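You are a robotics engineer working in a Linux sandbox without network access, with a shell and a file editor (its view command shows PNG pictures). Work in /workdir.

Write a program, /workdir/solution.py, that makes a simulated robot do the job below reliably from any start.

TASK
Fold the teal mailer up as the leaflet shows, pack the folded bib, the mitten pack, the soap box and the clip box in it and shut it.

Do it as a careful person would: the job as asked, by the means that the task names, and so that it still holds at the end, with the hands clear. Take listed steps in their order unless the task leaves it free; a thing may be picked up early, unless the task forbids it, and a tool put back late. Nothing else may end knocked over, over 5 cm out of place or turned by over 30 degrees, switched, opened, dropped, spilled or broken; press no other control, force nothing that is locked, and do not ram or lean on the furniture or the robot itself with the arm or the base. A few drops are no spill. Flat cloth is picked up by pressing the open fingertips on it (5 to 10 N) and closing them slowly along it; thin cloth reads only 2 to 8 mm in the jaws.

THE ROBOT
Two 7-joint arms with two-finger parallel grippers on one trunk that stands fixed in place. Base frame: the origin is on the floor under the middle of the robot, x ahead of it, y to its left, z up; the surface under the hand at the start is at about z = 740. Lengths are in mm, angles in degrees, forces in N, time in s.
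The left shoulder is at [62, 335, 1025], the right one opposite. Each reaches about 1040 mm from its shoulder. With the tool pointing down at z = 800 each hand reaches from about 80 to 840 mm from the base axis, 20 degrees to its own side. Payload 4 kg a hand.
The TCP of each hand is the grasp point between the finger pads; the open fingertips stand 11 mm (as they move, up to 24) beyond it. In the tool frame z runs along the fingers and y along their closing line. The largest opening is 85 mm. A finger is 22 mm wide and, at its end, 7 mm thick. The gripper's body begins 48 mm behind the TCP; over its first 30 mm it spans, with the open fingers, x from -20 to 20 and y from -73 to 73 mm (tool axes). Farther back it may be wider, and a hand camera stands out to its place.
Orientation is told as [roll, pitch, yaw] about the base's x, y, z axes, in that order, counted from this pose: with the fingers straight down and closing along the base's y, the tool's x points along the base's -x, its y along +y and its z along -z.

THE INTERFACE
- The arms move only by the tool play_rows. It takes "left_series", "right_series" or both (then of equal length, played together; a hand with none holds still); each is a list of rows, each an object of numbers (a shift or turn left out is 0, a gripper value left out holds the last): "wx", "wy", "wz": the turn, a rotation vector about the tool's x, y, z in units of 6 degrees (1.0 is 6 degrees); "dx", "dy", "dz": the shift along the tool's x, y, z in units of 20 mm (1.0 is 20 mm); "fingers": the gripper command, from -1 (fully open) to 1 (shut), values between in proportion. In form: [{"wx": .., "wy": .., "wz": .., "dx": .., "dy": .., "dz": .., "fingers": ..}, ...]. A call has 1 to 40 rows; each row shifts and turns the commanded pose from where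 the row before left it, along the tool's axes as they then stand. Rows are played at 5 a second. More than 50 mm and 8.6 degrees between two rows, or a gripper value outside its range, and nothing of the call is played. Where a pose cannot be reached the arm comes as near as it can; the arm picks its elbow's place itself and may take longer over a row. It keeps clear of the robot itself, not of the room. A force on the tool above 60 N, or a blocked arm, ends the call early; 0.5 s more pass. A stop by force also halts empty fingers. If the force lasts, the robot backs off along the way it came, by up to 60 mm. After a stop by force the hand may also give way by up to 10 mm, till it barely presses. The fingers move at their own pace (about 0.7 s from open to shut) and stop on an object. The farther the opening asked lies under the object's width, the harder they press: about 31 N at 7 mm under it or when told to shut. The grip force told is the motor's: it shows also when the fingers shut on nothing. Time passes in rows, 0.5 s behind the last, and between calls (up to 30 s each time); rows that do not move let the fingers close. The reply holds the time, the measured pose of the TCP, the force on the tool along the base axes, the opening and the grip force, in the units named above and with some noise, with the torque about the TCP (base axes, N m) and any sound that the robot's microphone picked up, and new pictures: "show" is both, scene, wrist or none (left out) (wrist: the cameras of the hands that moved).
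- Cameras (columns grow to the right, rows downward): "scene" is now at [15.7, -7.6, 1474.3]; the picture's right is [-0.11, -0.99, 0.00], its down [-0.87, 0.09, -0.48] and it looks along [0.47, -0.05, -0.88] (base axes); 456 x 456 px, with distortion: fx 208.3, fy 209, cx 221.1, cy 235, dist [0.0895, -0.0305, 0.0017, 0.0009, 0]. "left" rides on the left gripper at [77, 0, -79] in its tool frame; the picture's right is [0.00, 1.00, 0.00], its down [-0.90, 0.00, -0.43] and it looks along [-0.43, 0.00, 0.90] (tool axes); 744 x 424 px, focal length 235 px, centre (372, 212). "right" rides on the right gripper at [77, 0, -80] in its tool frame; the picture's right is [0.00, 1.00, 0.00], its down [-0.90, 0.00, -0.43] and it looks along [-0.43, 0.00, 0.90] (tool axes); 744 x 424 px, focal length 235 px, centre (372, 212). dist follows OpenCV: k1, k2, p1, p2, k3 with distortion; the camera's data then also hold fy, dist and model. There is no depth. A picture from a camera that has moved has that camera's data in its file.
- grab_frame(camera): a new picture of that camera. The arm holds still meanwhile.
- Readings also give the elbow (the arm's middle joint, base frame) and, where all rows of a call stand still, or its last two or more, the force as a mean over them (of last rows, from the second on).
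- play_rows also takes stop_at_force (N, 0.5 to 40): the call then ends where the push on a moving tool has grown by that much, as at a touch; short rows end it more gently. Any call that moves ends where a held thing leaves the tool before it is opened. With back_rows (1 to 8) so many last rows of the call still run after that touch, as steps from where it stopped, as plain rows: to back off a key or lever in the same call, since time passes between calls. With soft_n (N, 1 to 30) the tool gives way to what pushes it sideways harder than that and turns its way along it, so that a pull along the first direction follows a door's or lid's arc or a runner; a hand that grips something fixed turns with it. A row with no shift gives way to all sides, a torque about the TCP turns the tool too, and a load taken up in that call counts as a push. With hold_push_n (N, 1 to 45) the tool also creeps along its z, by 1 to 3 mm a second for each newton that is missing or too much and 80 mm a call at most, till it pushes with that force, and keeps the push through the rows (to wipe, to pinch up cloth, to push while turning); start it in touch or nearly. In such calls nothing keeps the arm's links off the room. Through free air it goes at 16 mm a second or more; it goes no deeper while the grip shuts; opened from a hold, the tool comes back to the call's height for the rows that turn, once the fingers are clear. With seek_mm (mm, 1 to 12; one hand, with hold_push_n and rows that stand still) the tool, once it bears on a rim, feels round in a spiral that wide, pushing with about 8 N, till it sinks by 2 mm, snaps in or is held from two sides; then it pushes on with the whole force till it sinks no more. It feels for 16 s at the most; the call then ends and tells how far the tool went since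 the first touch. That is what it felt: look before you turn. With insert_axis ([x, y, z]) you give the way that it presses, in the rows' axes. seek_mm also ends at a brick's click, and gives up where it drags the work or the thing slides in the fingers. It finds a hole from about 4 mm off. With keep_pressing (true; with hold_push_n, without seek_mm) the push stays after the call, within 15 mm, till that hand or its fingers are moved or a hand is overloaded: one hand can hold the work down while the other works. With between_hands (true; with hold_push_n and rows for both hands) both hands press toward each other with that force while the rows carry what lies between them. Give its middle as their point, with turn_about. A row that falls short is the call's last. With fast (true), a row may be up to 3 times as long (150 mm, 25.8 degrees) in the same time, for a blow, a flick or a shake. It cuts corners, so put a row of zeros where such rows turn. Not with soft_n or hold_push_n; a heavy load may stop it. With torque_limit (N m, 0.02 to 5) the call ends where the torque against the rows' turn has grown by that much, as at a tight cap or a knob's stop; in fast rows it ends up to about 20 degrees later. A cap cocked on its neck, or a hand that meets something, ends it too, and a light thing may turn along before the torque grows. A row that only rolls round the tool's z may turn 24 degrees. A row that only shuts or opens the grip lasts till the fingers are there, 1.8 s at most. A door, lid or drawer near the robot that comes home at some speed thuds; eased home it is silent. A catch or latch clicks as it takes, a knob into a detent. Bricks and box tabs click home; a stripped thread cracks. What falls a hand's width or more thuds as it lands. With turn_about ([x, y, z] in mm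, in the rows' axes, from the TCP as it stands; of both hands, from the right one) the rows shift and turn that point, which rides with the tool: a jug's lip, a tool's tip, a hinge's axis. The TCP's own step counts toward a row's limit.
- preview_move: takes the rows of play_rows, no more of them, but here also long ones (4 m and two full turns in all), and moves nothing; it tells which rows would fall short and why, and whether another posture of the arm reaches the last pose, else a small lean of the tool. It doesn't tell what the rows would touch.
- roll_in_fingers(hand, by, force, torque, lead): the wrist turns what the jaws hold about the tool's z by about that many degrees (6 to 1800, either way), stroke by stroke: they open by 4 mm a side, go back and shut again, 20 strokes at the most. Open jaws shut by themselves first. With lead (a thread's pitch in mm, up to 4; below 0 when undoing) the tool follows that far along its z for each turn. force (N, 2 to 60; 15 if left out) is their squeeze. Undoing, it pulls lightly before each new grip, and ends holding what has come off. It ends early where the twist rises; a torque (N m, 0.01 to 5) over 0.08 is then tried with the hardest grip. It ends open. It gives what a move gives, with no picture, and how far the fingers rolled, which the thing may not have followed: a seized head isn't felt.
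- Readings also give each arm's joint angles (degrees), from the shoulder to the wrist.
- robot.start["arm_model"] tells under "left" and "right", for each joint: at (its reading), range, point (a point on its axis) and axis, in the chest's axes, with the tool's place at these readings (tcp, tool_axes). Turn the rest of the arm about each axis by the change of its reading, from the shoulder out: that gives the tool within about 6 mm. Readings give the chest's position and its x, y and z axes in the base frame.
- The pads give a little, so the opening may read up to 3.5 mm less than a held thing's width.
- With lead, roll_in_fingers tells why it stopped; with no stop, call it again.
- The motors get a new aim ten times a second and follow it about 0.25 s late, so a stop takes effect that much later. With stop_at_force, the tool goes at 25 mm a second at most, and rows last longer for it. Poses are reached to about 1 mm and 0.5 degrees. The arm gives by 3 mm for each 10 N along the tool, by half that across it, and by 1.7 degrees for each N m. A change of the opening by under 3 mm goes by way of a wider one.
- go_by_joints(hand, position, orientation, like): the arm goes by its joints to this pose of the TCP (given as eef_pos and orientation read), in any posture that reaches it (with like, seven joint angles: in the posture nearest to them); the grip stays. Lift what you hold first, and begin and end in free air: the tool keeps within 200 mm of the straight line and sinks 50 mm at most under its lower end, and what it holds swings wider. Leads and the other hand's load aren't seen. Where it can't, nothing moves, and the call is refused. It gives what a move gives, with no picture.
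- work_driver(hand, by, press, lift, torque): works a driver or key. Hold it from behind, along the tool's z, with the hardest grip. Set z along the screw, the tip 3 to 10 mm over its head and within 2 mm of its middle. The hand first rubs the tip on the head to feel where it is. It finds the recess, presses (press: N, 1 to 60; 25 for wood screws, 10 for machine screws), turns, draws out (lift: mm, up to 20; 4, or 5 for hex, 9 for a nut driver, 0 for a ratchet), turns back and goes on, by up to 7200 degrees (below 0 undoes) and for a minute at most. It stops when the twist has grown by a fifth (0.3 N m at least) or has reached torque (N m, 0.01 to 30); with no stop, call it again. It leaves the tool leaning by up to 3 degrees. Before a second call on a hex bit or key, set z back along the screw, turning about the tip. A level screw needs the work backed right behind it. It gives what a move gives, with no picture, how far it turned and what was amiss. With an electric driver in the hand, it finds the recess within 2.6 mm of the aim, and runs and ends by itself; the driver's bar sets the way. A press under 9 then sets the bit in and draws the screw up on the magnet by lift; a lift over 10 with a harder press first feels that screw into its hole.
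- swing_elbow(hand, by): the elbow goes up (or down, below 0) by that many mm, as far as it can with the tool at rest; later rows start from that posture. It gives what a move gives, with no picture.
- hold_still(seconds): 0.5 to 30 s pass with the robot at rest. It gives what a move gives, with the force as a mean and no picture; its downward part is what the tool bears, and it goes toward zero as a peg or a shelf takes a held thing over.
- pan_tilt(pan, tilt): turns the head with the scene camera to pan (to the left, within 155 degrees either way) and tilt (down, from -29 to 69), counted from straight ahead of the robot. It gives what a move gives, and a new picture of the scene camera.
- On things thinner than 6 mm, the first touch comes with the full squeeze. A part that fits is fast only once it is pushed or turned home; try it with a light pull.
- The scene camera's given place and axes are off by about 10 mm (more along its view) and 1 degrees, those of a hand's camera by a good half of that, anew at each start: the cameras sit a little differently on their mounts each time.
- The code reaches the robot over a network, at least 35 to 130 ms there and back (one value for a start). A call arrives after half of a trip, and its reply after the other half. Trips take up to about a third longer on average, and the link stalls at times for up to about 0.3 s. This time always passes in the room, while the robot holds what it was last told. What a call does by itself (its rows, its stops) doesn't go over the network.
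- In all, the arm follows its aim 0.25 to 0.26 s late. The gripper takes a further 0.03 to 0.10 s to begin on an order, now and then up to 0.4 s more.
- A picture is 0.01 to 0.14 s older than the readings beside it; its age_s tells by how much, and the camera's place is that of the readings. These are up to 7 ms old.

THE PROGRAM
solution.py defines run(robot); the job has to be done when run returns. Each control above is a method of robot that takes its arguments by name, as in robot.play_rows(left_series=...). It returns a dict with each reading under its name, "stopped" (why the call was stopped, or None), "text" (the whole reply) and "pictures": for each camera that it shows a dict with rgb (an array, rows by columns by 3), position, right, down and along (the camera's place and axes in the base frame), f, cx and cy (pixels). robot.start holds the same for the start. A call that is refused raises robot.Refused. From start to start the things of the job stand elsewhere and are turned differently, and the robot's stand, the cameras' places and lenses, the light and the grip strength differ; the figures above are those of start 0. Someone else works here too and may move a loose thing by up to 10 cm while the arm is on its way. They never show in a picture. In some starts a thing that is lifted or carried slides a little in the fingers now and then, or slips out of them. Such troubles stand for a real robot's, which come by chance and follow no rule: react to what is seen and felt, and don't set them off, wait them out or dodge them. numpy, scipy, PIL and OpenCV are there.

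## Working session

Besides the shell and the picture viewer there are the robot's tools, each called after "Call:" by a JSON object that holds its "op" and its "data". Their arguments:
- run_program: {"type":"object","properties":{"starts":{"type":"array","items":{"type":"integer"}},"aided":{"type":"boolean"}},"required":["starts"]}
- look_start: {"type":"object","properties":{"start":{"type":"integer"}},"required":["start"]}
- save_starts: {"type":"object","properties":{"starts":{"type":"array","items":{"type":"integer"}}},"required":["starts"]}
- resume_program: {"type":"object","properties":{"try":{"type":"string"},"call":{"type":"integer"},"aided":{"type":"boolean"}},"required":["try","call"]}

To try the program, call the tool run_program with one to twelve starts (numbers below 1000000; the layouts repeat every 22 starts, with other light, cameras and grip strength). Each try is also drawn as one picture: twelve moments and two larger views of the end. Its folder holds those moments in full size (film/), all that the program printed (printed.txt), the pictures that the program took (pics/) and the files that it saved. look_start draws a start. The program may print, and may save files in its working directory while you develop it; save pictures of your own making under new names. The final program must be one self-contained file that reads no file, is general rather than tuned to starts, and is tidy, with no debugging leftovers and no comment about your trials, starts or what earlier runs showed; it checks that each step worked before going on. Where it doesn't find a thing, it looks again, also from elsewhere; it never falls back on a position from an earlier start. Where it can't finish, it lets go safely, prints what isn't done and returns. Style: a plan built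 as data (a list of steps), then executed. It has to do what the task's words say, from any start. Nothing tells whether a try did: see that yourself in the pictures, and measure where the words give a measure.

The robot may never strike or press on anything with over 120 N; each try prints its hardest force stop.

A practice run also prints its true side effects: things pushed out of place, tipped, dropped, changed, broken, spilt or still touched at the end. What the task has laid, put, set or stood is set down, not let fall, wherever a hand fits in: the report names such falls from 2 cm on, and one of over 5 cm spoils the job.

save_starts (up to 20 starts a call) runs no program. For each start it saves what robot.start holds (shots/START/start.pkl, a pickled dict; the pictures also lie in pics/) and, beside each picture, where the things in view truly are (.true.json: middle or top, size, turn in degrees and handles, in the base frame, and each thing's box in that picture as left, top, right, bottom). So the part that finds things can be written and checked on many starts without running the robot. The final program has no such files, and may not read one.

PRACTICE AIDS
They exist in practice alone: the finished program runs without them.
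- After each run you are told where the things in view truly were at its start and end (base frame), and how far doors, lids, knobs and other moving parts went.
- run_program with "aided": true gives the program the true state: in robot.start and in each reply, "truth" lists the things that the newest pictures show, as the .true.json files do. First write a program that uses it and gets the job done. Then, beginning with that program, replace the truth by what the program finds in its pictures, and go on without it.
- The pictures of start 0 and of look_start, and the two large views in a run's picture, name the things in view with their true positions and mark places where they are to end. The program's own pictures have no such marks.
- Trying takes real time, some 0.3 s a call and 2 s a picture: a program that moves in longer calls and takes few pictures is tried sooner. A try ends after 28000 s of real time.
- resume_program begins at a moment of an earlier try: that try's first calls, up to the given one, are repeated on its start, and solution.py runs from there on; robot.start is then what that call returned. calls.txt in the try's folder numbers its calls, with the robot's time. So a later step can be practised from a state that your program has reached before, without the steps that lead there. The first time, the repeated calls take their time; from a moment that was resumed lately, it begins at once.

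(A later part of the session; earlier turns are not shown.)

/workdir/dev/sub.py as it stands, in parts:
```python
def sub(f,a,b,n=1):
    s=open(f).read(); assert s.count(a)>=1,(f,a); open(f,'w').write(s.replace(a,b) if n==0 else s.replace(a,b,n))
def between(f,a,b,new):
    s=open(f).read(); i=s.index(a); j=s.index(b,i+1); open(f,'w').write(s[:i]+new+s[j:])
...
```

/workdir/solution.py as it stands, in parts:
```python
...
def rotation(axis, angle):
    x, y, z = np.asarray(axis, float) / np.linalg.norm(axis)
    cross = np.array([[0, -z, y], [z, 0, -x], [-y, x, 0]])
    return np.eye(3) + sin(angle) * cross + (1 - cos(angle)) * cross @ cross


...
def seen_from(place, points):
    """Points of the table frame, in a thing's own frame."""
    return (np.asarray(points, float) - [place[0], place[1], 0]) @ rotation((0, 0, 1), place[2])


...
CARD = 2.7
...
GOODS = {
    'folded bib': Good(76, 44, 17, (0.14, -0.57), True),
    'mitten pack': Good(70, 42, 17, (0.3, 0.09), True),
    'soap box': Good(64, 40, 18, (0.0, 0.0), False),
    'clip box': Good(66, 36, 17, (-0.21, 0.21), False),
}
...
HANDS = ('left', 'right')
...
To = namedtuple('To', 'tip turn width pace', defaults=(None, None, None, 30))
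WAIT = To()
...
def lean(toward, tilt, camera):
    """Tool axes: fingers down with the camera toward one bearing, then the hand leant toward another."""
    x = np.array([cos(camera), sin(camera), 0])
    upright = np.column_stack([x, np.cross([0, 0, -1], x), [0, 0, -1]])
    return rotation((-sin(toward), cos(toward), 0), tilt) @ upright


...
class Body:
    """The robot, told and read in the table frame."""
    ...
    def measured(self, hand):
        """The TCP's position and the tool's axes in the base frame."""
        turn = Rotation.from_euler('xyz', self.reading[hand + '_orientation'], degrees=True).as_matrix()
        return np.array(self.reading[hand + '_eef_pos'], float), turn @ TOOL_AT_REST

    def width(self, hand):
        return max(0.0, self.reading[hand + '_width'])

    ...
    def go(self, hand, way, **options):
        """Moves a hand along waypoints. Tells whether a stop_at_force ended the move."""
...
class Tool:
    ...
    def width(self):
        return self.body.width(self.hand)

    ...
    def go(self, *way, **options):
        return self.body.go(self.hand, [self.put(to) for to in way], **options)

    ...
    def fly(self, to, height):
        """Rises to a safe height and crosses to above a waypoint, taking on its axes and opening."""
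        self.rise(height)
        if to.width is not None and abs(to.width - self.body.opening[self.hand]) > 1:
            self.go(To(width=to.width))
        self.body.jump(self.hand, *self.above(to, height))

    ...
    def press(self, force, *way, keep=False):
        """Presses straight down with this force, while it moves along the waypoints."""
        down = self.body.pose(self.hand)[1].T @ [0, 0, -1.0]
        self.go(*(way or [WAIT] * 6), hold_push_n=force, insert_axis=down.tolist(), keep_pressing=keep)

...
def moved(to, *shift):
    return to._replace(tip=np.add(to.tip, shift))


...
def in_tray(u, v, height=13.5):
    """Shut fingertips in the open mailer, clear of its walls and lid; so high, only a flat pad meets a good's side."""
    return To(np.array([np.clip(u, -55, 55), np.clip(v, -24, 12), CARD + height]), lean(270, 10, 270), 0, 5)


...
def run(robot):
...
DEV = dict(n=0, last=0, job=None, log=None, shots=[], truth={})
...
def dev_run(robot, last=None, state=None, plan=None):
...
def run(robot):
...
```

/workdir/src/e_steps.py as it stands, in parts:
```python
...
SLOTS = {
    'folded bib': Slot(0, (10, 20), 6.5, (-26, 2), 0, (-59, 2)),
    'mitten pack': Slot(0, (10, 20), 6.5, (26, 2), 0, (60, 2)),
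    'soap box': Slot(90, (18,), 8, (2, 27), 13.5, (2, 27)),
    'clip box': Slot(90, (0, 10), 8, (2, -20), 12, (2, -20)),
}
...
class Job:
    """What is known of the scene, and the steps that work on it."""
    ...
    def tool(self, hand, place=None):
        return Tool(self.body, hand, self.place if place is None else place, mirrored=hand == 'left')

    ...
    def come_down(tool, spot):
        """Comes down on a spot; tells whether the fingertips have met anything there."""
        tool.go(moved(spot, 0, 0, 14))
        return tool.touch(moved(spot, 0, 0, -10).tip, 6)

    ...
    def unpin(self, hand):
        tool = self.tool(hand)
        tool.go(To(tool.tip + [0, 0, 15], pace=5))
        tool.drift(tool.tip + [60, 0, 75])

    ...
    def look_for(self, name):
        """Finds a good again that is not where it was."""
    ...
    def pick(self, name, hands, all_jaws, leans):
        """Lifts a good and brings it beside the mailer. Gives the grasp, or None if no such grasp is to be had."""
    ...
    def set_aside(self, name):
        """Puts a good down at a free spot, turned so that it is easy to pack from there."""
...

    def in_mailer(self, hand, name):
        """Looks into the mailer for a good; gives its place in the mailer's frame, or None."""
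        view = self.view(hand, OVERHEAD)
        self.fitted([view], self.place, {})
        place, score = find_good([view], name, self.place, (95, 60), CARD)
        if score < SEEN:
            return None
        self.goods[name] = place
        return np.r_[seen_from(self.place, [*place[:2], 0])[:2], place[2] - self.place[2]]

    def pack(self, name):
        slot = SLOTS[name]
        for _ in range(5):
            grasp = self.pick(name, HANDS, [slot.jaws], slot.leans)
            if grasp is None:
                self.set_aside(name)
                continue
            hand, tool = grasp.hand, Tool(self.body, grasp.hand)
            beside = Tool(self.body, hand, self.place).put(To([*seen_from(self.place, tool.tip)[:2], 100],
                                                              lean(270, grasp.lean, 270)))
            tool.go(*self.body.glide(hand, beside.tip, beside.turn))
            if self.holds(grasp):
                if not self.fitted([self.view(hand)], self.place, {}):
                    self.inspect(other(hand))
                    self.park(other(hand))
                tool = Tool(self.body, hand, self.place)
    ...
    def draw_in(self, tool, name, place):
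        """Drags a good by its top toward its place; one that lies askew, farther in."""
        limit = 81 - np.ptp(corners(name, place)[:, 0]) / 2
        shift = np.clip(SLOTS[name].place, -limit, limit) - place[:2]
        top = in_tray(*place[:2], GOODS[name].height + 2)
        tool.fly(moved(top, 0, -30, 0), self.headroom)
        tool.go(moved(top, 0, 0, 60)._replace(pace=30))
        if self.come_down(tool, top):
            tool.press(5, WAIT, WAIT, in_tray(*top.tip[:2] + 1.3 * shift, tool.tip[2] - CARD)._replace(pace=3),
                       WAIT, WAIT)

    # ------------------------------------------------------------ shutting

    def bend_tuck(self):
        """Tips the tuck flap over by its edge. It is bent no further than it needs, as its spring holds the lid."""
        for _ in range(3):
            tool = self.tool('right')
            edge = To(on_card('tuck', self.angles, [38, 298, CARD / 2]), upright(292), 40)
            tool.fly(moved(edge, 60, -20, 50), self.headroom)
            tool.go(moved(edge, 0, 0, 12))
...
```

```bash
cd /workdir; cat src/d_paths.py; cat dev/mk.sh; cat dev/go.sh; cat dev/dbg.py 2>/dev/null | head -120
```

```text
# ---------------------------------------------------------------- hand paths on the mailer

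BACK_CREASE, FRONT_CREASE = np.array([[0, 60.5, CARD / 2], [0, -60.5, CARD / 2]])
ON_SIDE_FLAP = To(np.array([203, 0, CARD]), upright(0), 85)
ON_SIDE_WALL = To(np.array([107, -12, 64.6]), lean(0, 30, 0), 40)


def moved(to, *shift):
    return to._replace(tip=np.add(to.tip, shift))


def camera_at(u, v, z, bearing, tilt=0):
    """The open hand with its camera at this point."""
    turn = upright(bearing) @ rotation((0, 1, 0), tilt)
    return To(np.array([u, v, z]) - turn @ [77, 0, -90], turn, 85)


def pitched(to, base, wall):
    """A waypoint on the front wall, carried along as the base and that wall are tipped back by these angles."""
    crease = BACK_CREASE + rotation((-1, 0, 0), base) @ (FRONT_CREASE - BACK_CREASE)
    turn = rotation((-1, 0, 0), wall)
    return To(crease + turn @ (to.tip - FRONT_CREASE), turn @ to.turn, pace=8)


def behind(name, angles, spot, turn):
    """The shut fingertips bearing on the outer face of a panel, at a spot of the flat blank."""
    normal = folded(angles)[name][0][:, 2]
    corner = 11 * abs(turn[:, 0] @ normal) + 7 * abs(turn[:, 1] @ normal)
    return To(on_card(name, angles, [*spot, 0]) - normal * corner, turn, 0)


def on_back_wall(tilt):
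    """Open fingertips on the flat back wall, with the hand leant back from the base that is to rise."""
    return To(np.array([92, 98, CARD]), lean(90, tilt, 90), 85)


def under_front_edge(angle, depth=16, width=50):
    """Open jaws whose lower finger is a ramp under the front edge, raised about the back crease."""
    turn = lean(-90, 30, 180)
    edge = BACK_CREASE + rotation((-1, 0, 0), angle) @ [80, -183.5, 0]
    return To(edge + turn[:, 2] * depth + np.array([0, cos(30), sin(30)]) * (width / 2 - 1), turn, width, 12)


def on_front_wall(base, wall):
    """Jaws on the front wall, with base and wall at these angles from the table."""
    crease = BACK_CREASE + rotation((-1, 0, 0), base) @ [80, -121, 0]
    return To(crease + rotation((-1, 0, 0), wall) @ [0, -40, 0], lean(-90, 90 - wall, 180))


OFF_FRONT_WALL = moved(on_front_wall(0, 62), 0, -70 * cos(62), 70 * sin(62))


def astride_front_wall(angle, u, width):
    """Upright jaws astride the front wall, the outer pad bearing on its edge."""
    edge = on_card('front', {'front': angle}, [u, -123, 0])
    return To(edge + [0, width / 2, -26], upright(0), width, 8)


def push_back_wall(angle, angles):
    """The finger takes the lid by its far edge and slides down toward the wall; past 143 it only presses down."""
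    turn = lean(ramp(angle, [40, 70], [-8, 0]), ramp(angle, [110, 135], [45, 30]), 90)
    if angle < 90:
        edge = on_card('tuck', {'back': angle}, [45, 298, 0])
        return To(edge + [-14, ramp(angle - angles['back'], [0, 8], [32, 14]), -24], turn, 0)
    to = behind('tuck', {'back': min(angle, 143)}, (35, ramp(angle, [105, 135], [272, 110])), turn)
    return to if angle <= 143 else moved(to, 0, (143 - angle) / 6, 143 - angle)._replace(pace=3)


def push_back_ear(angle, angles):
    stages = [-15, 40, 80, 120, 150]
    turn = lean(ramp(angle, stages, [12, -10, -35, -60, -75]), ramp(angle, stages, [52, 52, 44, 33, 31]),
                ramp(angle, stages, [195, 205, 215, 225, 230]))
    return behind('right back ear', {'back': angles['back'], 'right back ear': angle},
                  (143, ramp(angle, [50, 120], [82.5, 98.5])), turn)


def push_front_ear(angle, angles):
    return behind('right front ear', {'front': angles['front'], 'right front ear': angle}, (143, -98.5),
                  upright(ramp(angle, [60, 160], [200, 250])))


def push_side(angle, angles=None):
    spot = (ramp(angle, [8, 30], [224, 213.5]), ramp(angle, [22, 45], [-40, -28]))
    return behind('right outer', {'right outer': angle}, spot, lean(0, ramp(angle, [20, 80], [50, 25]), 180))


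def astride_side(inner, outer, z, pace=6, tilt=0):
    """Open jaws astride the side wall, with the faces of their pads at these u; then leant out about the outer tip."""
    width = outer - inner
    return To(np.array([outer - width / 2 * cos(tilt), 0, z + width / 2 * sin(tilt)]), lean(0, tilt, 270), width, pace)


def roll_down(angle):
    """The inner finger keeps on the inner wall as that swings down from level."""
    return astride_side(96.5 - 52 * cos(angle) - CARD / 2 * sin(angle), 106,
                        64 - 52 * sin(angle) + CARD / 2 * cos(angle))


# The way in to a side wall that is still straight, and to one that has been rolled but has sprung open.
TO_STRAIGHT_SIDE = [astride_side(*stop) for stop in (
    (230, 280, 75, 30), (170, 220, 75, 30), (130, 180, 100, 30), (90, 140, 105), (65, 115, 90), (58, 108, 70))]
TO_SPRUNG_SIDE = [astride_side(*stop, tilt=25) for stop in (
    (90, 175, 110, 30), (90, 175, 35, 12), (50, 135, 40), (23, 108, 50), (58, 108, 50))]


def in_tray(u, v, height=13.5):
    """Shut fingertips in the open mailer, clear of its walls and lid; so high, only a flat pad meets a good's side."""
    return To(np.array([np.clip(u, -55, 55), np.clip(v, -24, 12), CARD + height]), lean(270, 10, 270), 0, 5)


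def push_wing(angle, angles):
    """The lid gives way a little, first forward and then backward, as the wing is pushed round."""
    stages = [-15, 60, 110, 160]
    turn = lean(ramp(angle, stages, [25, 10, -35, -75]), ramp(angle, stages, [35, 35, 32, 30]),
                ramp(angle, stages, [200, 205, 205, 215]))
    giving = {'back': ramp(angle, [-10, 10, 90, 130], [90, 92, 92, 88]), 'right wing': angle,
              'lid': ramp(angle, [-10, 15, 60, 90, 150], [0, 9, 8, 3, -7])}
    return behind('right wing', giving, (ramp(angle, [60, 120], [136.4, 132.4]), 182), turn)


def press_tuck(angle):
    """The fingertips press on the tuck flap's edge, and on its face once it hangs down."""
    giving = {'back': ramp(angle, [90, 140], [89, 86]), 'lid': ramp(angle, [40, 90, 150], [3, 0, -4]), 'tuck': angle}
    if angle <= 90:
        tip = on_card('tuck', giving, [38, 298, CARD / 2]) + [0, 0, CARD / 2 * sin(angle)]
    else:
        tip = on_card('tuck', giving, [38, ramp(angle, [90, 120], [278, 284]), 0]) + [0, -20, 0]
    return To(tip, upright(292), 40, 5)


def on_lid(angle, width, tilt):
    """Jaws astride the tuck crease, leant toward the front, with the rear fingertip on the lid."""
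    rear = on_card('lid', {'back': 90, 'lid': angle}, [35, ramp(angle, [25, 50], [222, 206.3]), CARD / 2])
    return To(rear - np.array([0, cos(tilt), sin(tilt)]) * width / 2, lean(270, tilt, 180), width, 5)


def leading_lid(angle):
    return on_lid(angle, 85, ramp(angle, [0, 30], [0, -20]))


def pinching_lid(angle, tuck):
    """The fingertips keep their spots on the lid and on the tuck flap, equally far from the crease."""
    return on_lid(angle, 70 * cos(tuck / 2) + CARD * sin(tuck / 2), angle + tuck / 2 - 90)


# How a crease is bent past its mark, so that it springs back to it. The hand comes in by the `entry` offsets, follows
# the path from `first` to `over` degrees, stays some seconds, goes back to `leave` and off by `exit`.
Bend = namedtuple('Bend', 'path first entry over seconds leave exit rest least')
BENDS = {
    'back': Bend(push_back_wall, 90, [(170, -70, 90), (120, 0, 20)], 160, 60, 80, (170, -10, 30), 91, 84),
    'back ear': Bend(push_back_ear, -40, [(70, 18, 90), (40, 18, 5), (0, 18, 0)], 163, 15, 85, (20, -20, 90), 95, 82),
    'front ear': Bend(push_front_ear, -24, [(0, 0, 90)], 152, 15, 75, (10, 0, 90), 89, 82),
    'wing': Bend(push_wing, -25, [(70, 12, 80), (40, 12, 5), (0, 12, 0)], 160, 15, 75, (50, -10, 60), 95, 86),
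}


#!/bin/bash
# final: dev/mk.sh </dev/null ; dev: stdin is appended after dev/dbg.py
cd /workdir; cat src/*.py dev/dbg.py - > solution.py
#!/bin/bash
# dev/go.sh [LAST] | dev/go.sh RUN STEP [LAST]  (prints the call to resume from)
cd /workdir
if [ $# -le 1 ]; then echo "def run(robot): dev_run(robot, ${1:-None})" | dev/mk.sh
else d=$(ls -d runs/$1* | head -1); f=$(printf "%s/s%02d.pkl" $d $2)
python - <<P | dev/mk.sh
import base64,zlib
print("def run(robot):\n    import base64,zlib\n    open('in.pkl','wb').write(zlib.decompress(base64.b64decode(%r)))\n    dev_run(robot, ${3:-None}, 'in.pkl')" % base64.b64encode(zlib.compress(open("$f",'rb').read())))
P
echo $d; grep "^STEP $2 " $d/log.txt; fi
python -c "
import runpy; runpy.run_path('solution.py')"
import pickle, time, sys, traceback
np.set_printoptions(suppress=True, precision=1, linewidth=200)
ARM_MODEL={'left': {'at': [-0.33, 15.91, -32.97, 84.52, 8.66, 82.13, 147.18], 'range': [[-175.0, 175.0], [-126.0, 126.0], [-175.0, 175.0], [2.0, 145.0], [-175.0, 175.0], [-117.0, 117.0], [-175.0, 175.0]], 'point': [[60.0, 330.0, -128.4], [60.0, 335.4, 0.0], [117.6, 342.1, 202.3], [171.9, 337.0, 405.6], [342.1, 219.7, 378.0], [430.2, 162.7, 363.5], [430.1, 162.6, 196.0]], 'axis': [[0.0, 0.0, -1.0], [-0.0057, 1.0, 0.0], [0.2741, 0.0016, 0.9617], [0.5186, 0.8419, -0.1492], [0.8324, -0.537, -0.137], [0.5421, 0.8403, 0.0], [0.0, 0.0001, -1.0]], 'slides': [False, False, False, False, False, False, False], 'tcp': [430.1, 162.6, 54.0], 'tool_axes': [[-1.0, 0.0001, 0.0], [0.0001, 1.0, 0.0001], [0.0, 0.0001, -1.0]]}, 'right': {'at': [-28.29, 29.45, -64.08, 83.18, 26.46, 83.59, 144.27], 'range': [[-175.0, 175.0], [-126.0, 126.0], [-175.0, 175.0], [2.0, 145.0], [-175.0, 175.0], [-117.0, 117.0], [-175.0, 175.0]], 'point': [[60.0, -330.0, -128.4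], [57.5, -334.7, 0.0], [145.5, -389.4, 183.2], [233.5, -433.6, 369.2], [398.7, -308.0, 349.1], [484.2, -246.4, 337.5], [484.4, -246.2, 170.0]], 'axis': [[0.0, 0.0, 1.0], [0.474, 0.8805, 0.0], [-0.4329, 0.233, -0.8708], [-0.4825, 0.7561, 0.4422], [-0.8075, -0.5796, 0.11], [-0.5832, 0.8123, -0.0008], [-0.0018, -0.0003, 1.0]], 'slides': [False, False, False, False, False, False, False], 'tcp': [484.6, -246.2, 28.0], 'tool_axes': [[-1.0, 0.0011, -0.0018], [0.0011, 1.0, 0.0003], [0.0018, 0.0003, -1.0]]}}
class Snap:
    """what a View needs, for offline use"""
    def __init__(s, reading, origin): s.reading, s.origin = reading, origin
    def call(s, *a, **k): return s.reading
    measured, width, pose = Body.measured, Body.width, Body.pose
DEV = dict(n=0, last=0, job=None, log=None, shots=[], truth={})
def log(*a):
    if DEV['log']: print(*a, file=DEV['log'], flush=True)
def ab(n):
    n = n.replace('wall top', 'top').replace('lid wing', 'wing').replace(' wall', '').replace(' flap', '')
    return n
def short(n): return ''.join(w[0] for w in n.split()).upper() if ' ' in n else n[:2].capitalize()
def tplace(t):
    c = t.get('centre') or t.get('middle'); return np.array([-c[1], c[0], wrap(t['yaw'] + 90)])
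def instrument():
    call, fitted, view_init = Body.call, Job.fitted, View.__init__
    def logged(s, control, **a):
        try: r = call(s, control, **a)
        finally: DEV['n'] += 1
        if control != 'grab_frame':
            DEV['last'] = DEV['n']; job = DEV['job']
            h = a.get('hand') or ('left' if 'left_series' in a else 'right')
            if control != 'hold_still' and job:
                t = job.tool(h)
                extra = ' | '.join(l for l in r['text'].split('\n') if not re.match(r'(left_|right_|time_s|chest|head|left joints|right joints)', l))[:160]
                log(f"{DEV['n']} {r['time_s']:.0f}s {control[:4]} {h[0]} tip{t.tip} F{t.force} w{t.width} j7 {r[h+'_joint angles'][6]:.0f} oF{job.tool(other(h)).force} {extra}")
        else:
            DEV['truth'] = {t['name']: t for t in r.get('truth', [])}
            job = DEV['job']
            keep = {k: v for k, v in r.items() if k != 'pictures'}; keep['pictures'] = {a['camera']: r['pictures'][a['camera']]}
            pickle.dump(dict(hand=a['camera'], reading=keep, origin=s.origin, place=job.place, angles=dict(job.angles), locked=set(job.locked), lenses=dict(job.lenses), goods=dict(job.goods)), open(f"v{DEV['n']:03d}.pkl", 'wb'))
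        return r
    def logfit(s, views, place, expected):
        t0 = time.time(); ok = fitted(s, views, place, expected); T = DEV['truth']
        sup = s.card.support(views, s.place, s.angles)
        true = {ab(n[12:]): t['now'] for n, t in T.items() if 'now' in t}
        text = ' '.join(f"{short(n)}={s.angles.get(n,0):.0f}" + (f"/{true[n]:.0f}" if n in true else '') for n in PANELS
                        if (n in s.angles and n not in s.locked) or (n in true and abs(true[n] - s.angles.get(n, 0)) > 4))
        err = s.place - tplace(T['teal mailer']) if 'teal mailer' in T else ''
        log(f"   {DEV['n']} FIT {ok} sup {sup.mean() if len(sup) else 0:.2f}/{len(sup)} {s.place} err{err} t{T.get('teal mailer',{}).get('tilt','')} {text} ({time.time()-t0:.1f}s)")
        return ok
    Body.call, Job.fitted = logged, logfit
    global find_good
    fg = find_good
    def logfind(views, name, *a):
        place, score = fg(views, name, *a); T = DEV['truth']
        err = ''
        if name in T and place is not None: err = place - tplace(T[name]); err[2] = wrap(err[2], 180)
        log(f"   {DEV['n']} GOOD {name} {place} {score:.2f} err{err}"); return place, score
    find_good = logfind
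def dev_run(robot, last=None, state=None, plan=None):
    DEV['log'] = open('log.txt', 'w'); instrument(); t0 = time.time()
    robot.start.setdefault('arm_model', ARM_MODEL)
    job = Job(robot); first = 0
    if state:
        d = pickle.load(open(state, 'rb')); first = d['index']; DEV['n'] = DEV['last'] = d['last']
        job.__dict__.update(d['job']); job.body.__dict__.update(d['body'])
        job.grips = {h: To(*g) for h, g in job.grips.items()}
    DEV['job'] = job; plan = plan or PLAN
    for index, (what, step, *arguments) in list(enumerate(plan))[first:last]:
        J = {k: v for k, v in job.__dict__.items() if k not in ('body', 'card')}; J['grips'] = {h: tuple(g) for h, g in job.grips.items()}
        pickle.dump(dict(index=index, last=DEV['last'], job=J, body={k: getattr(job.body, k) for k in ('origin', 'aim', 'opening')}), open(f's{index:02d}.pkl', 'wb'))
        log(f"STEP {index} {what} call {DEV['last']} real {time.time()-t0:.0f}s")
        try: step(job, *arguments)
        except Trouble as e:
            log('TROUBLE', e); print(index, what, 'TROUBLE', e); break
        except Exception:
            log(traceback.format_exc()); print(index, what, traceback.format_exc()[-600:]); break
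    else:
        print('done', f'{time.time()-t0:.0f}s')
        if last is None and plan is PLAN: job.clear_hands()
def peek(job, text='', cam='scene', keys=None):
    r = job.body.robot.grab_frame(camera=cam); DEV['n'] += 1
    T = {ab(t['name'][12:]): t['now'] for t in r.get('truth', []) if 'now' in t and t['name'].startswith('teal')}
    P = [tplace(t) for t in r.get('truth', []) if t['name'] == 'teal mailer']
    log(f"   {DEV['n']} PEEK {text}", ' '.join(f'{short(n)}={a}' for n, a in T.items() if not keys or any(k in n for k in keys)), P[0] if P else '')
```

```bash
cd /workdir; sed -n 200,382p src/e_steps.py; grep -n "def gripper_parts" -A22 src/c_vision.py; cat dev/sub.py
```

```text
            views += [self.view(hand, spot) for spot in LOOKOUTS[:1] + CALIBRATION]
        self.park('right')
        for _ in range(3):
            self.place, _ = self.card.fit(views, self.place, {}, lenses=self.lenses, reaches=(10, 6, 3, 2, 1.5))
            if self.card.support(views, self.place, {}).mean() > 0.85:
                return
        raise Trouble('the views of the blank do not agree')

    # ------------------------------------------------------------ bringing the blank to the table edge

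    def by_edge(self, u, depth):
        """The place at this u that lies square to the table's edge and so far in from it."""
        along = (u - laid(self.edge, [0, depth, 0])[0]) / cos(self.edge[2])
        return np.r_[laid(self.edge, [along, depth, 0])[:2], self.edge[2]]

    def along_edge(self, depth, u):
        """Places at this depth all along the table's edge, the nearest to this u first."""
        return [self.by_edge(step, depth) for step in sorted(range(-400, 401, 20), key=lambda step: abs(step - u))]

    def strain(self, place, poses):
        """By how much the worst of some poses of the hands lies outside the arms' easy range."""
        stretches = [self.tool(hand, place).stretch(to) for hand, to in poses]
        return max(0, max(stretches) - LONGEST_REACH, SHORTEST_REACH - min(stretches))

    def easiest(self, places, poses):
        return sorted(places, key=lambda place: self.strain(place, poses))

    def facing_if_need_be(self, place, poses):
        """This place, or one that faces the robot from near the table's edge if the poses are easier there."""
        return self.easiest([place, *(spot * [1, 1, 0] for spot in self.along_edge(88, place[0]))], poses)[0]

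    def choose_places(self):
        """Places for creasing the walls, for standing them up and for the rest, with the fewest goods in the way.

        At a table that the robot faces they are straight ahead. At a turned one they are where both hands reach."""
        def places_for(station):
            depth = max(60, WORK_V + seen_from(self.edge, [0, 0, 0])[1])
            stands = [self.by_edge(station[0], depth), *self.along_edge(50, station[0])]
            stand = self.easiest(stands, STANDING_POSES)[0]
            return station, stand, self.facing_if_need_be(stand, FOLDING_POSES)

        stations = self.easiest(self.along_edge(83, 0) + self.along_edge(50, self.place[0]), CREASING_POSES)[:5]
        return min(map(places_for, stations), key=lambda places: len(self.in_the_way(self.room_left(*places))))

    def room_left(self, station, stand, home):
        """For each cell of the table, how far it is from all that the blank and the fingers will sweep."""
        swing = wrap(self.place[2] - station[2])
        stops = [station + [*(self.place - station)[:2], swing], station + [0, 0, swing], station, stand, home]
        return distance_to(covered([(place, panel.outline) for first, last in zip(stops, stops[1:])
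                                    for place in np.linspace(first, last, 16) for panel in PANELS.values()]
                                   + list(product((stand, home), FINGER_ROOM))))

    def in_the_way(self, room):
        return [name for name, place in self.goods.items() if (room[covered([(place, outline_of(name))])] < 10).any()]

    def clear_way(self):
        """Picks the places to work at, and sets goods aside that the work there would touch."""
        self.station, self.stand, self.home = self.choose_places()
        self.room = self.room_left(self.station, self.stand, self.home)
        for _ in range(8):
            names = self.in_the_way(self.room)
            if not names:
                return
            self.set_aside(names[0])
        raise Trouble('goods are still in the way')

    def slide_blank(self):
        """Shifts and turns the blank, stroke by stroke, till its front wall overhangs the table's edge."""
        for _ in range(26):
            swing, shift = wrap(self.station[2] - self.place[2]), (self.station - self.place)[:2]
            off = abs(seen_from(self.station, [*self.place[:2], 0])[:2]) / [12, 5]
            if off.max() > (1 if abs(swing) < 3 else 4):
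                self.stroke(0, np.r_[shift * min(1, 140 / np.linalg.norm(shift)), 0])
            elif abs(swing) >= 3:
                self.stroke(-132 * np.sign(swing), np.r_[0, 0, swing / np.ceil(abs(swing) / 24)])
            else:
                return
        raise Trouble('the blank does not come to the table edge')

    def stroke(self, u, change):
        """Drags the blank under the open fingertips, set down at this u. They slip, so they go farther than it."""
        first, last = (laid(place, [u, 0, CARD]) for place in (self.place, self.place + change))
        hand = HANDS[int(first[0] + last[0] > 0)]
        bearing = 270 + self.station[2]
        if u:
            easy = 165 if hand == 'right' else 15
            bearing = easy + wrap(self.place[2] + change[2] / 2 - easy, 180)
        slip = (last - first) * (0.19 + 1.5 / np.linalg.norm(last - first))
        start = To(first - slip, upright(bearing - 0.75 * change[2]), 85)
        self.park(other(hand))
        tool = Tool(self.body, hand)
        tool.fly(start, self.headroom)
        if not self.come_down(tool, start):
            raise Trouble('the fingertips meet neither the blank nor the table')
        self.body.origin[2] += (tool.tip[2] - CARD) / 2
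        tool.press(10)
        tool.press(10, To([*(last + slip)[:2], tool.tip[2]], upright(bearing + 0.75 * change[2]), pace=6), WAIT, WAIT)
        tool.rise(230)
        self.place = self.place + change
        self.inspect(hand, spots=[None, *LOOKOUTS])

    @staticmethod
    def come_down(tool, spot):
        """Comes down on a spot; tells whether the fingertips have met anything there."""
        tool.go(moved(spot, 0, 0, 14))
        return tool.touch(moved(spot, 0, 0, -10).tip, 6)

    def pin(self, hand, spot, force):
        """Leaves a hand pressing down on a spot of the mailer."""
        for _ in range(3):
            tool = self.tool(hand)
            tool.fly(moved(spot, 60, 0, 0), self.headroom)
            tool.go(moved(spot, 0, 0, 50))
            if self.come_down(tool, spot):
                tool.press(force, keep=True)
                return
            self.inspect(hand)
        raise Trouble('the fingertips do not meet the mailer')

    def unpin(self, hand):
        tool = self.tool(hand)
        tool.go(To(tool.tip + [0, 0, 15], pace=5))
        tool.drift(tool.tip + [60, 0, 75])

    # ------------------------------------------------------------ folding

    def crease_walls(self):
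        """With the back wall pinned, tips the base up by the front wall; lays it down again with that wall upright."""
        tilt = min(PIN_TILTS, key=lambda tilt: self.strain(self.station, [('left', on_back_wall(tilt))]))
        top, slack = 85 + tilt, 0.46 * (85 + tilt)
        right = self.seize_front_edge(tilt)
        right.go(*(on_front_wall(angle, angle) for angle in sweep(60, top, 6)))
        right.go(*(on_front_wall(angle, max(angle, ramp(angle, [slack, top], [90, min(top, 90)])))
                   for angle in sweep(top, slack, 6)))
        self.unpin('left')
        self.tool('left').drift([300, 60, 200])
        right.go(*(on_front_wall(angle, 90) for angle in sweep(slack, 6, 6)))
        self.place = self.stand
        right = self.tool('right')
        right.go(on_front_wall(6, 90)._replace(pace=8), on_front_wall(0, 90)._replace(pace=6),
                 *(on_front_wall(0, angle) for angle in [*sweep(90, 115, 6), *sweep(115, 62, 6)]))
        self.pin('left', ON_SIDE_FLAP, 22)
        right.go(To(width=40), WAIT, WAIT, OFF_FRONT_WALL)
        self.inspect('right', {'back': 0.36 * top, 'front': 57})
        if self.angles['back'] < 0.24 * top or self.angles['front'] < 42:
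            raise Trouble('the front and back walls have not taken their creases')

    def seize_front_edge(self, tilt):
        for _ in range(3):
            self.slide_blank()
            pinned = self.place
            self.pin('left', on_back_wall(tilt), 18)
            self.inspect('right')
            right = self.tool('right')
            if np.hypot(*(self.place - pinned)[:2]) < 6:
                start = under_front_edge(0)
                right.fly(moved(start, 0, -15, 60), self.headroom)
                right.go(moved(start, 0, -15, 60)._replace(pace=30), moved(start, 0, -8, 0),
                         *map(under_front_edge, sweep(0, 58, 4)), under_front_edge(59, 22, 25),
                         on_front_wall(60, 60)._replace(width=4))
                if 2 < right.grip() < 6:
                    return right
                right.go(To(width=50), WAIT, moved(under_front_edge(58), 0, -60, 40))
            self.unpin('left')
            self.inspect('right', {'back': 0})
        raise Trouble('the front wall is not to be seized')

    def bend(self, hand, crease):
        name, bend = crease if crease in PANELS else f'{hand} {crease}', BENDS[crease]
        for extra in (0, 4, 8, 8):
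            tool, angles = self.tool(hand), self.angles
            first, over = min(angles.get(name, 0), bend.first), bend.over + extra
            entry = [moved(bend.path(first, angles), *offset) for offset in bend.entry]
            tool.fly(entry[0], self.headroom)
            tool.drift(entry[0].tip)
            tool.go(*entry[1:], *(bend.path(angle, angles) for angle in sweep(first, over, 5)))
            self.body.dwell(bend.seconds * (1 + extra / 4))
            tool.go(*(bend.path(angle, angles)._replace(pace=30) for angle in sweep(over, bend.leave, 6)),
                    moved(bend.path(bend.leave, angles), *bend.exit))
            self.inspect(hand, {name: bend.rest})
            if self.angles[name] >= bend.least:
                return
        raise Trouble(f'the {name} crease springs back')
3:def gripper_parts(width):
4-    """Corner points of convex pieces that cover a hand, from its fingertips' middle along the tool's axes."""
5-    gap, reach = width / 2, finger_reach(width)
6-    ring = [(cos(a), sin(a)) for a in range(0, 360, 45)]
7-    parts = [[(r * c, r * s, -reach - back) for back, r in ((48, 46), (150, 54), (340, 58)) for c, s in ring],
8-             [(x, y, -reach - back) for x in (-58, 102) for y in (-26, 26) for back in (68, 150)]]
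9-    for side in (1, -1):
10-        for half, profile in ((12, [(gap, 0), (gap + 8, 0), (gap + 9, -38), (gap, -38)]),
11-                              (15, [(gap + 7, -8), (gap + 33, -48), (gap + 33, -58), (gap, -52)]),
12-                              (21, [(gap, -40), (gap + 33, -48), (73, -95), (37, -reach - 88), (5, -reach - 78)])):
13-            parts.append([(x, side * y, z) for x in (-half, half) for y, z in profile])
14-    return [np.array(part, float) for part in parts]
15-
16-
17-class View:
18-    """A picture from a hand's camera. A lens holds that camera's errors: shift, turn and focal length."""
19-
20-    def __init__(self, body, hand, lenses):
21-        picture = body.call('grab_frame', camera=hand)['pictures'][hand]
22-        self.hand, self.lenses = hand, lenses
23-        self.position = (np.array(picture['position']) - body.origin) @ TABLE_AXES
24-        axes = np.column_stack([picture[key] for key in ('right', 'down', 'along')])
25-        self.axes = Rotation.from_matrix(TABLE_AXES.T @ axes).as_matrix()
def sub(f,a,b,n=1):
    s=open(f).read(); assert s.count(a)>=1,(f,a); open(f,'w').write(s.replace(a,b) if n==0 else s.replace(a,b,n))
def between(f,a,b,new):
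    s=open(f).read(); i=s.index(a); j=s.index(b,i+1); open(f,'w').write(s[:i]+new+s[j:])
A,B,V,D,E,F=['/workdir/src/'+n+'.py' for n in 'a_model b_hands c_vision d_paths e_steps f_plan'.split()]
```

```bash
cd /workdir; ls -d runs/085*; tail -25 runs/085_start111*/log.txt | cut -c1-200; echo; tail -3 runs/085_start111*/calls.txt | cut -c1-200; echo; tail -14 runs/085_start97*/log.txt | cut -c1-200; tail -3 runs/085_start97*/calls.txt | cut -c1-200
```

```text
runs/085_start103
runs/085_start104
runs/085_start105
runs/085_start106
runs/085_start108
runs/085_start109
runs/085_start110
runs/085_start111
runs/085_start112
runs/085_start114
runs/085_start179
runs/085_start97
280 922s play l tip[302.6 -31.7 150.7] F[ 0.4 -0.6  0.3] w85.4 j7 71 oF[0.4 0.3 1.2] 
281 922s go_b l tip[302.7 -30.  149.7] F[-0.2  0.1 -0.5] w85.4 j7 70 oF[ 1.2 -0.5  0.5] 
282 926s play l tip[287.6 220.8  85.9] F[-0.1  0.   0.2] w85.4 j7 87 oF[-0.3 -0.5 -0.7] 
   283 GOOD folded bib [-336.   746.   161.6] 0.60 err[ 4.  -1.   0.6]
284 927s play l tip[296.3 222.5  37.2] F[-0.2 -0.2  0.4] w62.4 j7 86 oF[-0.4 -0.9  0.3] 
285 929s play l tip[301.7 222.9   6.8] F[-0.1 -0.2  0.3] w62.4 j7 85 oF[ 0.4  0.6 -0.2] 
286 930s play l tip[301.6 222.9   6.9] F[ 0.2 -0.2 -0.9] w44.4 j7 86 oF[-0.6 -0.4 -0.8] 
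287 932s play l tip[301.7 222.8   6.7] F[-0.7 -0.7 -0.2] w44.1 j7 86 oF[-0.6 -0.3 -0.6] 
288 933s play l tip[294.4 220.7  51.8] F[-0.9  0.4 -0.5] w44.1 j7 87 oF[ 0.  -0.3  0.1] 
289 937s play l tip[303.9 -30.1  52.6] F[-0.6  0.  -0.6] w44.1 j7 61 oF[ 0.3 -0.3  0.4] 
290 940s play l tip[304.1 -29.5 100.4] F[-0.  -0.7 -0.4] w44.1 j7 131 oF[-0.8  0.4  0. ] 
   291 FIT True sup 0.85/192 [-33.9 521.2  -0.7] err[1.1 1.2 0.3] t0 Li=-4/0 (0.3s)
292 943s play l tip[25.8  1.2 82.4] F[-0.1  0.1 -0.6] w0.0 j7 105 oF[-0.1  0.4 -0.1] stopped in row 12 (left hand): the held thing left the tool; the commanded pose is now the measured one
293 944s play l tip[27.   2.  49.4] F[-0.4  0.1  0.7] w0.0 j7 102 oF[-0.6  0.2 -0.3] 
294 947s play l tip[ 27.8   3.3 286.8] F[ 0.9 -0.2 -0.4] w0.0 j7 121 oF[ 0.2 -0.9  0.6] 
295 948s play l tip[ 27.2   2.4 288.4] F[-0.  -0.4  0.5] w84.7 j7 120 oF[-0.6 -0.4 -0.6] 
296 950s go_b l tip[ -0.5   7.3 288. ] F[ 0.1 -0.  -0.3] w84.7 j7 134 oF[ 0.3  0.4 -0.4] 
   297 FIT True sup 0.94/246 [-35.  521.1  -0.5] err[-1.   1.1  0.5] t0 Li=0/0 (0.5s)
   297 GOOD folded bib None 0.00 err
298 952s go_b l tip[195.3 -45.9 310.2] F[0.1 0.5 1.1] w84.7 j7 154 oF[0.3 0.5 0.9] 
299 957s go_b r tip[264.8 -41.6 309.7] F[ 1.  -0.3  0.3] w85.3 j7 153 oF[-0.1 -0.1 -0.6] 
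302 960s go_b l tip[196.3 154.8 289.5] F[-0.7  0.2  0.3] w84.7 j7 156 oF[-0.5  0.2  1. ] 
303 964s go_b r tip[263.3 158.1 290.2] F[ 0.   0.  -0.9] w85.3 j7 157 oF[ 0.5  0.2 -0.1] 
   305 GOOD folded bib [-165.6  514.3   89. ] 0.62 err[-2.6 -0.7  1. ]
TROUBLE the folded bib is out of reach, or there is no room to set it aside

303 963.6 s go_by_joints
304 963.7 s grab_frame
305 963.9 s grab_frame

   471 GOOD mitten pack [ 78.1 514.7  89.4] 0.47 err[-1.9 -2.3  0.4]
472 1325s play r tip[ -0.7   7.1 288.1] F[-1.  -0.4  1.3] w0.0 j7 131 oF[ 1.  -0.8  9.1] 
473 1327s go_b r tip[ 55.2 -26.7 288.4] F[-0.1 -0.1 -0.2] w0.0 j7 128 oF[1.5 0.3 9.1] 
474 1329s play r tip[53.   1.1 82.5] F[-0.3  0.7 -0.3] w0.0 j7 117 oF[ 1.5 -0.8 11.1] 
476 1333s play r tip[56.6  5.2 33.9] F[-0.2  0.7  0.2] w0.0 j7 114 oF[ 1.1 -0.3  9.8] 
478 1337s play r tip[56.6  2.5 21.6] F[ 0.1 -0.7  0.1] w0.0 j7 112 oF[1.6 0.1 9.8] stopped in row 11 (right hand): the force on the tool changed by as much as was asked; the commanded pose now lies on
479 1340s play r tip[38.   2.3 14.8] F[-0.3 -0.2  0. ] w0.0 j7 111 oF[ 1.2 -1.2 10.2] 
480 1341s play r tip[30.2 -9.  90.7] F[-0.2  0.3  0. ] w0.0 j7 114 oF[ 1.3 -1.   9.5] 
481 1344s play r tip[ 32.6 -10.4 288.2] F[ 0.2 -1.   0.5] w0.0 j7 127 oF[-0.1  0.6  8.9] 
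483 1346s play r tip[ 31.6 -10.4 288.5] F[ 0.4  0.1 -0.2] w85.2 j7 126 oF[ 0.6 -0.4  9.4] 
484 1348s go_b r tip[ -0.1   7.  288.9] F[-0.8 -0.1  0.8] w85.2 j7 130 oF[ 1.1 -0.2  9.3] 
   485 FIT True sup 0.85/228 [  5.  512.2  -0.6] err[-2.  -1.8  0.4] t0 Li=-3/0 (0.4s)
   485 GOOD mitten pack [ 78.2 514.2  89.4] 0.48 err[-1.8 -2.8  0.4]
TROUBLE the mitten pack does not lie right in the mailer
483 1346.2 s play_rows
484 1347.9 s go_by_joints
485 1348.0 s grab_frame
```

```bash
cd /workdir; python - <<'P'
exec(open('dev/sub.py').read())
between(D,"def in_tray(","def push_wing",'''def in_tray(u, v, height=13.5):
    """Shut fingertips in the open mailer, leant clear of its walls and lid; so high, a flat pad meets a good's side."""
    tip = np.clip([u, v], (-68, -38), (68, 12))
    out_u, out_v = tip - np.clip(tip, (-55, -24), (55, 12))
    return To(np.r_[tip, CARD + height], rotation((0, -1, 0), 1.2 * out_u) @ lean(270, 10 + 1.2 * out_v, 270), 0, 5)


''')
sub(E,'''        for _ in range(5):
            grasp = self.pick(name, HANDS, [slot.jaws], slot.leans)
            if grasp is None:
                self.set_aside(name)
                continue
''','''        for _ in range(7):
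            grasp = self.pick(name, HANDS, [slot.jaws], slot.leans)
            if grasp is None:
                self.lay_ready(name)
                continue
''')
sub(E,'''    def in_mailer(self, hand, name):''','''    def drag(self, tool, top, end):
        """Comes down on a good's top and drags it along."""
        tool.go(moved(top, 0, 0, 60)._replace(pace=30))
        if self.come_down(tool, top):
            tool.press(5, WAIT, WAIT, To([*end.tip[:2], tool.tip[2]], end.turn, pace=3), WAIT, WAIT)

    def lay_ready(self, name):
        """Brings a good to where it can be gripped for packing. Against the mailer's side, it has to be dragged."""
        u, v, _ = seen_from(self.place, [*self.goods[name][:2], 0])
        if 110 < abs(u) < 175 and abs(v) < 50:
            hand = HANDS[int(u > 0)]
            top = To(np.array([abs(u), v, GOODS[name].height + 3]), lean(0, 20, 0), 0)
            self.tool(hand).fly(moved(top, 60, 0, 0), self.headroom)
            self.drag(self.tool(hand), top, To([215, max(v, 10)]))
            self.unpin(hand)
            self.look_for(name)
        else:
            self.set_aside(name)

    def in_mailer(self, hand, name):''')
between(E,'''        tool.go(moved(top, 0, 0, 60)._replace(pace=30))
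        if self.come_down(tool, top):
            tool.press(5, WAIT, WAIT, in_tray(''','''    # ------------------------------------------------------------ shutting''','''        self.drag(tool, top, in_tray(*top.tip[:2] + 1.3 * shift))

''')
P
sed -n '/def draw_in/,/def bend_tuck/p' src/e_steps.py; awk 'length>120' src/*.py
grep -n "^STEP" runs/085_start111/log.txt | tail -2;  grep -n "^STEP" runs/085_start97/log.txt | tail -2
python - <<'P' | dev/mk.sh
import base64,zlib
print("def run(robot):\n    import base64,zlib\n    d=pickle.loads(zlib.decompress(base64.b64decode(%r)))\n    b=Body.__new__(Body); b.reading=robot.start\n    d['body']['aim']={h:b.measured(h) for h in HANDS}; d['body']['opening']={h:min(85,b.width(h)) for h in HANDS}; d['last']=305\n    pickle.dump(d,open('in.pkl','wb'))\n    dev_run(robot, 20, 'in.pkl')" % base64.b64encode(zlib.compress(open("runs/085_start111/s18.pkl",'rb').read())))
print('''
_push=Job.push_out
def over(self, tool, name, place, side):
    if name not in DEV.setdefault('pushed', set()):
        DEV['pushed'].add(name); s=SLOTS[name]; SLOTS[name]=s._replace(place=(s.place[0]+side*10, s.place[1]))
        _push(self, tool, name, place, side); SLOTS[name]=s
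    else: _push(self, tool, name, place, side)
Job.push_out=over
''')
P
python -c "import runpy; runpy.run_path('solution.py')"
```

```text
    def draw_in(self, tool, name, place):
        """Drags a good by its top toward its place; one that lies askew, farther in."""
        limit = 81 - np.ptp(corners(name, place)[:, 0]) / 2
        shift = np.clip(SLOTS[name].place, -limit, limit) - place[:2]
        top = in_tray(*place[:2], GOODS[name].height + 2)
        tool.fly(moved(top, 0, -30, 0), self.headroom)
        self.drag(tool, top, in_tray(*top.tip[:2] + 1.3 * shift))

    # ------------------------------------------------------------ shutting

    def bend_tuck(self):
250:STEP 17 let go of the front wall call 254 real 1125s
257:STEP 18 pack the folded bib call 260 real 1137s
276:STEP 18 pack the folded bib call 302 real 1180s
334:STEP 19 pack the mitten pack call 367 real 1302s
```

Call:
{"op": "resume_program", "data": {"try": "085_start111", "call": 303, "aided": true}}

```text
start 111: the program ran to its end; ended at 1578 s after 236 calls; force stops 0; side effects: none; picture: runs/086_start111/film.png
truly, at the start (base frame, mm): teal mailer middle [592.0, -10.0, 741.0], turned -126.0 degrees; folded bib middle [777.0, 320.0, 748.0], turned -109.0 degrees; teal mailer inside top [596.0, -13.0, 743.0], turned -126.0 degrees; mitten pack middle [556.0, 374.0, 748.0], turned -51.0 degrees; soap box middle [564.0, -260.0, 749.0], turned -29.0 degrees; clip box middle [558.0, -346.0, 748.0], turned -23.0 degrees; teal mailer right inner wall middle [474.0, -176.0, 741.0], turned to 0.0 degrees (shut 90.0, open 0.0); teal mailer right wall top middle [494.0, -149.0, 741.0], turned to 0.0 degrees (shut 90.0, open 0.0); teal mailer right outer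 wall middle [514.0, -120.0, 741.0], turned to -0.0 degrees (shut 90.0, open 0.0); teal mailer right back ear middle [592.0, -166.0, 741.0], turned to 0.0 degrees (shut 90.0, open 0.0); teal mailer right front ear middle [445.0, -61.0, 741.0], turned to -0.0 degrees (shut 90.0, open 0.0); teal mailer right lid wing middle [674.0, -211.0, 741.0], turned to 0.0 degrees (shut 90.0, open 0.0); teal mailer left front ear middle [593.0, 146.0, 741.0], turned to -0.0 degrees (shut 90.0, open 0.0); teal mailer front wall middle [518.0, 43.0, 741.0], turned to 0.0 degrees (shut 90.0, open 0.0); teal mailer back wall middle [667.0, -64.0, 741.0], turned to -0.0 degrees (shut 90.0, open 0.0); teal mailer left outer wall middle [671.0, 99.0, 741.0], turned to -0.0 degrees (shut 90.0, open 0.0)
truly, at the end (base frame, mm): teal mailer middle [522.0, 33.0, 741.0], turned -91.0 degrees; folded bib middle [530.0, 93.0, 751.0], turned -1.0 degrees; teal mailer inside top [526.0, 32.0, 743.0], turned -91.0 degrees; mitten pack middle [526.0, -28.0, 751.0], turned 180.0 degrees; soap box middle [564.0, -260.0, 749.0], turned -29.0 degrees; clip box middle [558.0, -346.0, 748.0], turned -23.0 degrees; teal mailer right lid wing middle [582.0, -84.0, 864.0], turned to 0.1 degrees (shut 90.0, open 0.0); teal mailer left lid wing middle [586.0, 147.0, 864.0], turned to 0.1 degrees (shut 90.0, open 0.0); teal mailer right wall top middle [520.0, -68.0, 804.0], turned to 93.3 degrees (shut 90.0, open 0.0); teal mailer left wall top middle [524.0, 133.0, 804.0], turned to 91.3 degrees (shut 90.0, open 0.0); teal mailer tuck flap middle [585.0, 31.0, 950.0], turned to 0.6 degrees (shut 90.0, open 0.0); teal mailer right outer wall middle [520.0, -71.0, 773.0], turned to 89.6 degrees (shut 90.0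, open 0.0); teal mailer right inner wall middle [520.0, -64.0, 773.0], turned to 86.0 degrees (shut 90.0, open 0.0); teal mailer right front ear middle [486.0, -67.0, 772.0], turned to 89.5 degrees (shut 90.0, open 0.0); teal mailer left outer wall middle [524.0, 136.0, 773.0], turned to 89.6 degrees (shut 90.0, open 0.0); teal mailer left inner wall middle [524.0, 129.0, 773.0], turned to 88.0 degrees (shut 90.0, open 0.0)
truly, parts that move: teal mailer right inner wall turns from 90 (shut) to 0 (open) degrees: 0 at the start, 0 to 99.9 on the way, 86 at the end; teal mailer right wall top turns from 90 (shut) to 0 (open) degrees: 0 at the start, 0 to 98.9 on the way, 93.3 at the end; teal mailer right outer wall turns from 90 (shut) to 0 (open) degrees: -0 at the start, -0 to 90.2 on the way, 89.6 at the end; teal mailer right back ear turns from 90 (shut) to 0 (open) degrees: 0 at the start, -43.3 to 148.8 on the way, 89.5 at the end; teal mailer right front ear turns from 90 (shut) to 0 (open) degrees: -0 at the start, -0 to 151.9 on the way, 89.5 at the end; teal mailer right lid wing turns from 90 (shut) to 0 (open) degrees: 0 at the start, 0 to 0.2 on the way, 0.1 at the end; teal mailer left front ear turns from 90 (shut) to 0 (open) degrees: -0 at the start, -0 to 151.1 on the way, 89.5 at the end; teal mailer front wall turns from 90 (shut) to 0 (open) degrees: 0 at the start, 0 to 89.5 on the way, 88.4 at the end
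done 483s
```

```bash
cd /workdir; grep -n "GOOD\|STEP\|stopped\|F\[.* [3-9]\.[0-9]\] w" runs/086_start111/log.txt | cut -c1-150 | head -70
```

```text
1:STEP 18 pack the folded bib call 305 real 0s
6:   310 GOOD folded bib [-324.9  799.1  304.4] 0.00 err[-161.9  284.1   36.4]
13:   320 GOOD folded bib [-165.1  514.2   88.4] 0.62 err[-2.1 -0.8  0.4]
18:325 1023s play l tip[129.9  -9.2  20.4] F[-0.9 -0.3  0.2] w0.0 j7 -100 oF[-0.1  0.2  0.5] stopped in row 9 (left hand): the force on the tool chang
19:326 1030s play l tip[214.9  12.1   3.7] F[-2.2  0.   5.4] w0.0 j7 -90 oF[-0.1  0.2 -0.7] 
29:   340 GOOD folded bib [-171.9  516.1   88.8] 0.66 err[-1.9 -1.9  0.8]
34:345 1084s play l tip[136.3  -6.5  20.3] F[0.  0.1 0.8] w0.1 j7 -99 oF[ 1.3 -0.1  0.3] stopped in row 10 (left hand): the force on the tool changed 
35:346 1091s play l tip[212.6   9.3   3.7] F[-1.6 -1.6  4.5] w0.1 j7 -90 oF[ 0.4 -0.1 -0.5] 
45:   360 GOOD folded bib [-182.3  518.9   88.1] 0.70 err[-1.3 -1.1  0.1]
50:365 1144s play l tip[146.   -2.6  20.5] F[0.2 0.3 0.5] w0.0 j7 -75 oF[-0.7  0.2 -0.3] stopped in row 10 (left hand): the force on the tool changed 
51:366 1150s play l tip[213.4   9.    3.5] F[-3.1 -0.8  6.2] w0.0 j7 -68 oF[ 0.4 -0.7 -0.1] 
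61:   380 GOOD folded bib [-201.1  522.7   88.1] 0.70 err[-0.1 -1.3  0.1]
66:385 1203s play l tip[166.6  -0.8  20.4] F[-0.1  0.6  0.6] w0.0 j7 -98 oF[-0.4  0.2 -0.9] stopped in row 9 (left hand): the force on the tool change
77:   399 GOOD folded bib [-208.6  524.2   88. ] 0.69 err[-0.6 -1.8 -0. ]
82:404 1260s play l tip[173.6   2.1  20.4] F[ 0.2 -0.3  0.5] w0.0 j7 -95 oF[ 0.8  0.  -0.6] stopped in row 10 (left hand): the force on the tool chang
93:   418 GOOD folded bib [-214.8  525.9   87.8] 0.68 err[-0.8 -2.1 -0.2]
98:   423 GOOD folded bib [-215.5  528.1   87.8] 0.56 err[-1.5  0.1 -0.2]
106:431 1334s play l tip[369.3 145.5   6.9] F[-0.3  0.   0.6] w76.1 j7 -10 oF[ 0.1 -0.1 -0.7] stopped in row 10 (left hand): the force on the tool cha
112:   437 GOOD folded bib [-400.1  667.4    0.5] 0.63 err[3.9 0.4 0.5]
122:447 1367s play l tip[25.7  1.6 10.2] F[-0.8  0.6  0.8] w44.3 j7 98 oF[-0.3  0.5  0.2] stopped in row 10 (left hand): the force on the tool changed
129:   453 GOOD folded bib [-59.1 526.1  89.8] 0.52 err[-0.1 -1.9  0.8]
135:459 1396s play r tip[105.7 -11.8  63.3] F[ 0.6 -0.6  0.5] w39.9 j7 -99 oF[ 0.   0.5 -0.2] stopped in row 11 (right hand): the force on the tool ch
136:460 1398s play r tip[105.7 -11.6  63. ] F[ 0.9 -0.1  9.1] w39.9 j7 -98 oF[-0.  -0.2  0.7] 
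147:   470 GOOD folded bib [-102.7  526.7   90. ] 0.44 err[ 0.3 -2.3  1. ]
152:475 1430s play l tip[68.9  4.6 22.4] F[ 0.1 -1.3  0.1] w0.1 j7 111 oF[0.7 0.  9.4] stopped in row 9 (left hand): the force on the tool changed by 
153:476 1432s play l tip[55.3  2.  21.5] F[2.7 0.1 6.2] w0.1 j7 112 oF[ 1.3 -0.4  9.4] 
159:   482 GOOD folded bib [-95.  525.4  89.7] 0.46 err[-0.  -1.6 -0.3]
165:STEP 19 pack the mitten pack call 488 real 361s
168:   491 GOOD mitten pack [-373.9  556.8   39.7] 0.59 err[0.1 0.8 0.7]
185:   507 GOOD mitten pack [ -8.3 523.9  89.9] 0.61 err[-1.3 -1.1 -0.1]
190:512 1513s play l tip[105.9 -12.   63.9] F[-0.9 -0.5  1.9] w40.8 j7 -89 oF[ 0.4 -0.1 -0.8] stopped in row 11 (left hand): the force on the tool cha
191:513 1516s play l tip[107.4 -10.4  61.7] F[1.6 0.8 6.7] w40.1 j7 -89 oF[ 0.5 -0.5 -0.4] 
202:   523 GOOD mitten pack [ 34.7 527.4  89.8] 0.53 err[-1.3  1.4 -0.2]
207:528 1548s play r tip[69.2  3.2 22.5] F[-0.1 -0.7  0.6] w0.2 j7 110 oF[1.4 0.5 8.3] stopped in row 9 (right hand): the force on the tool changed by
208:529 1550s play r tip[56.4  3.  21.5] F[ 1.7 -0.9  4.9] w0.2 j7 110 oF[ 1.2  0.2 10.5] 
214:   535 GOOD mitten pack [ 26.6 527.2  89.4] 0.59 err[-0.4  1.2 -0.6]
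```

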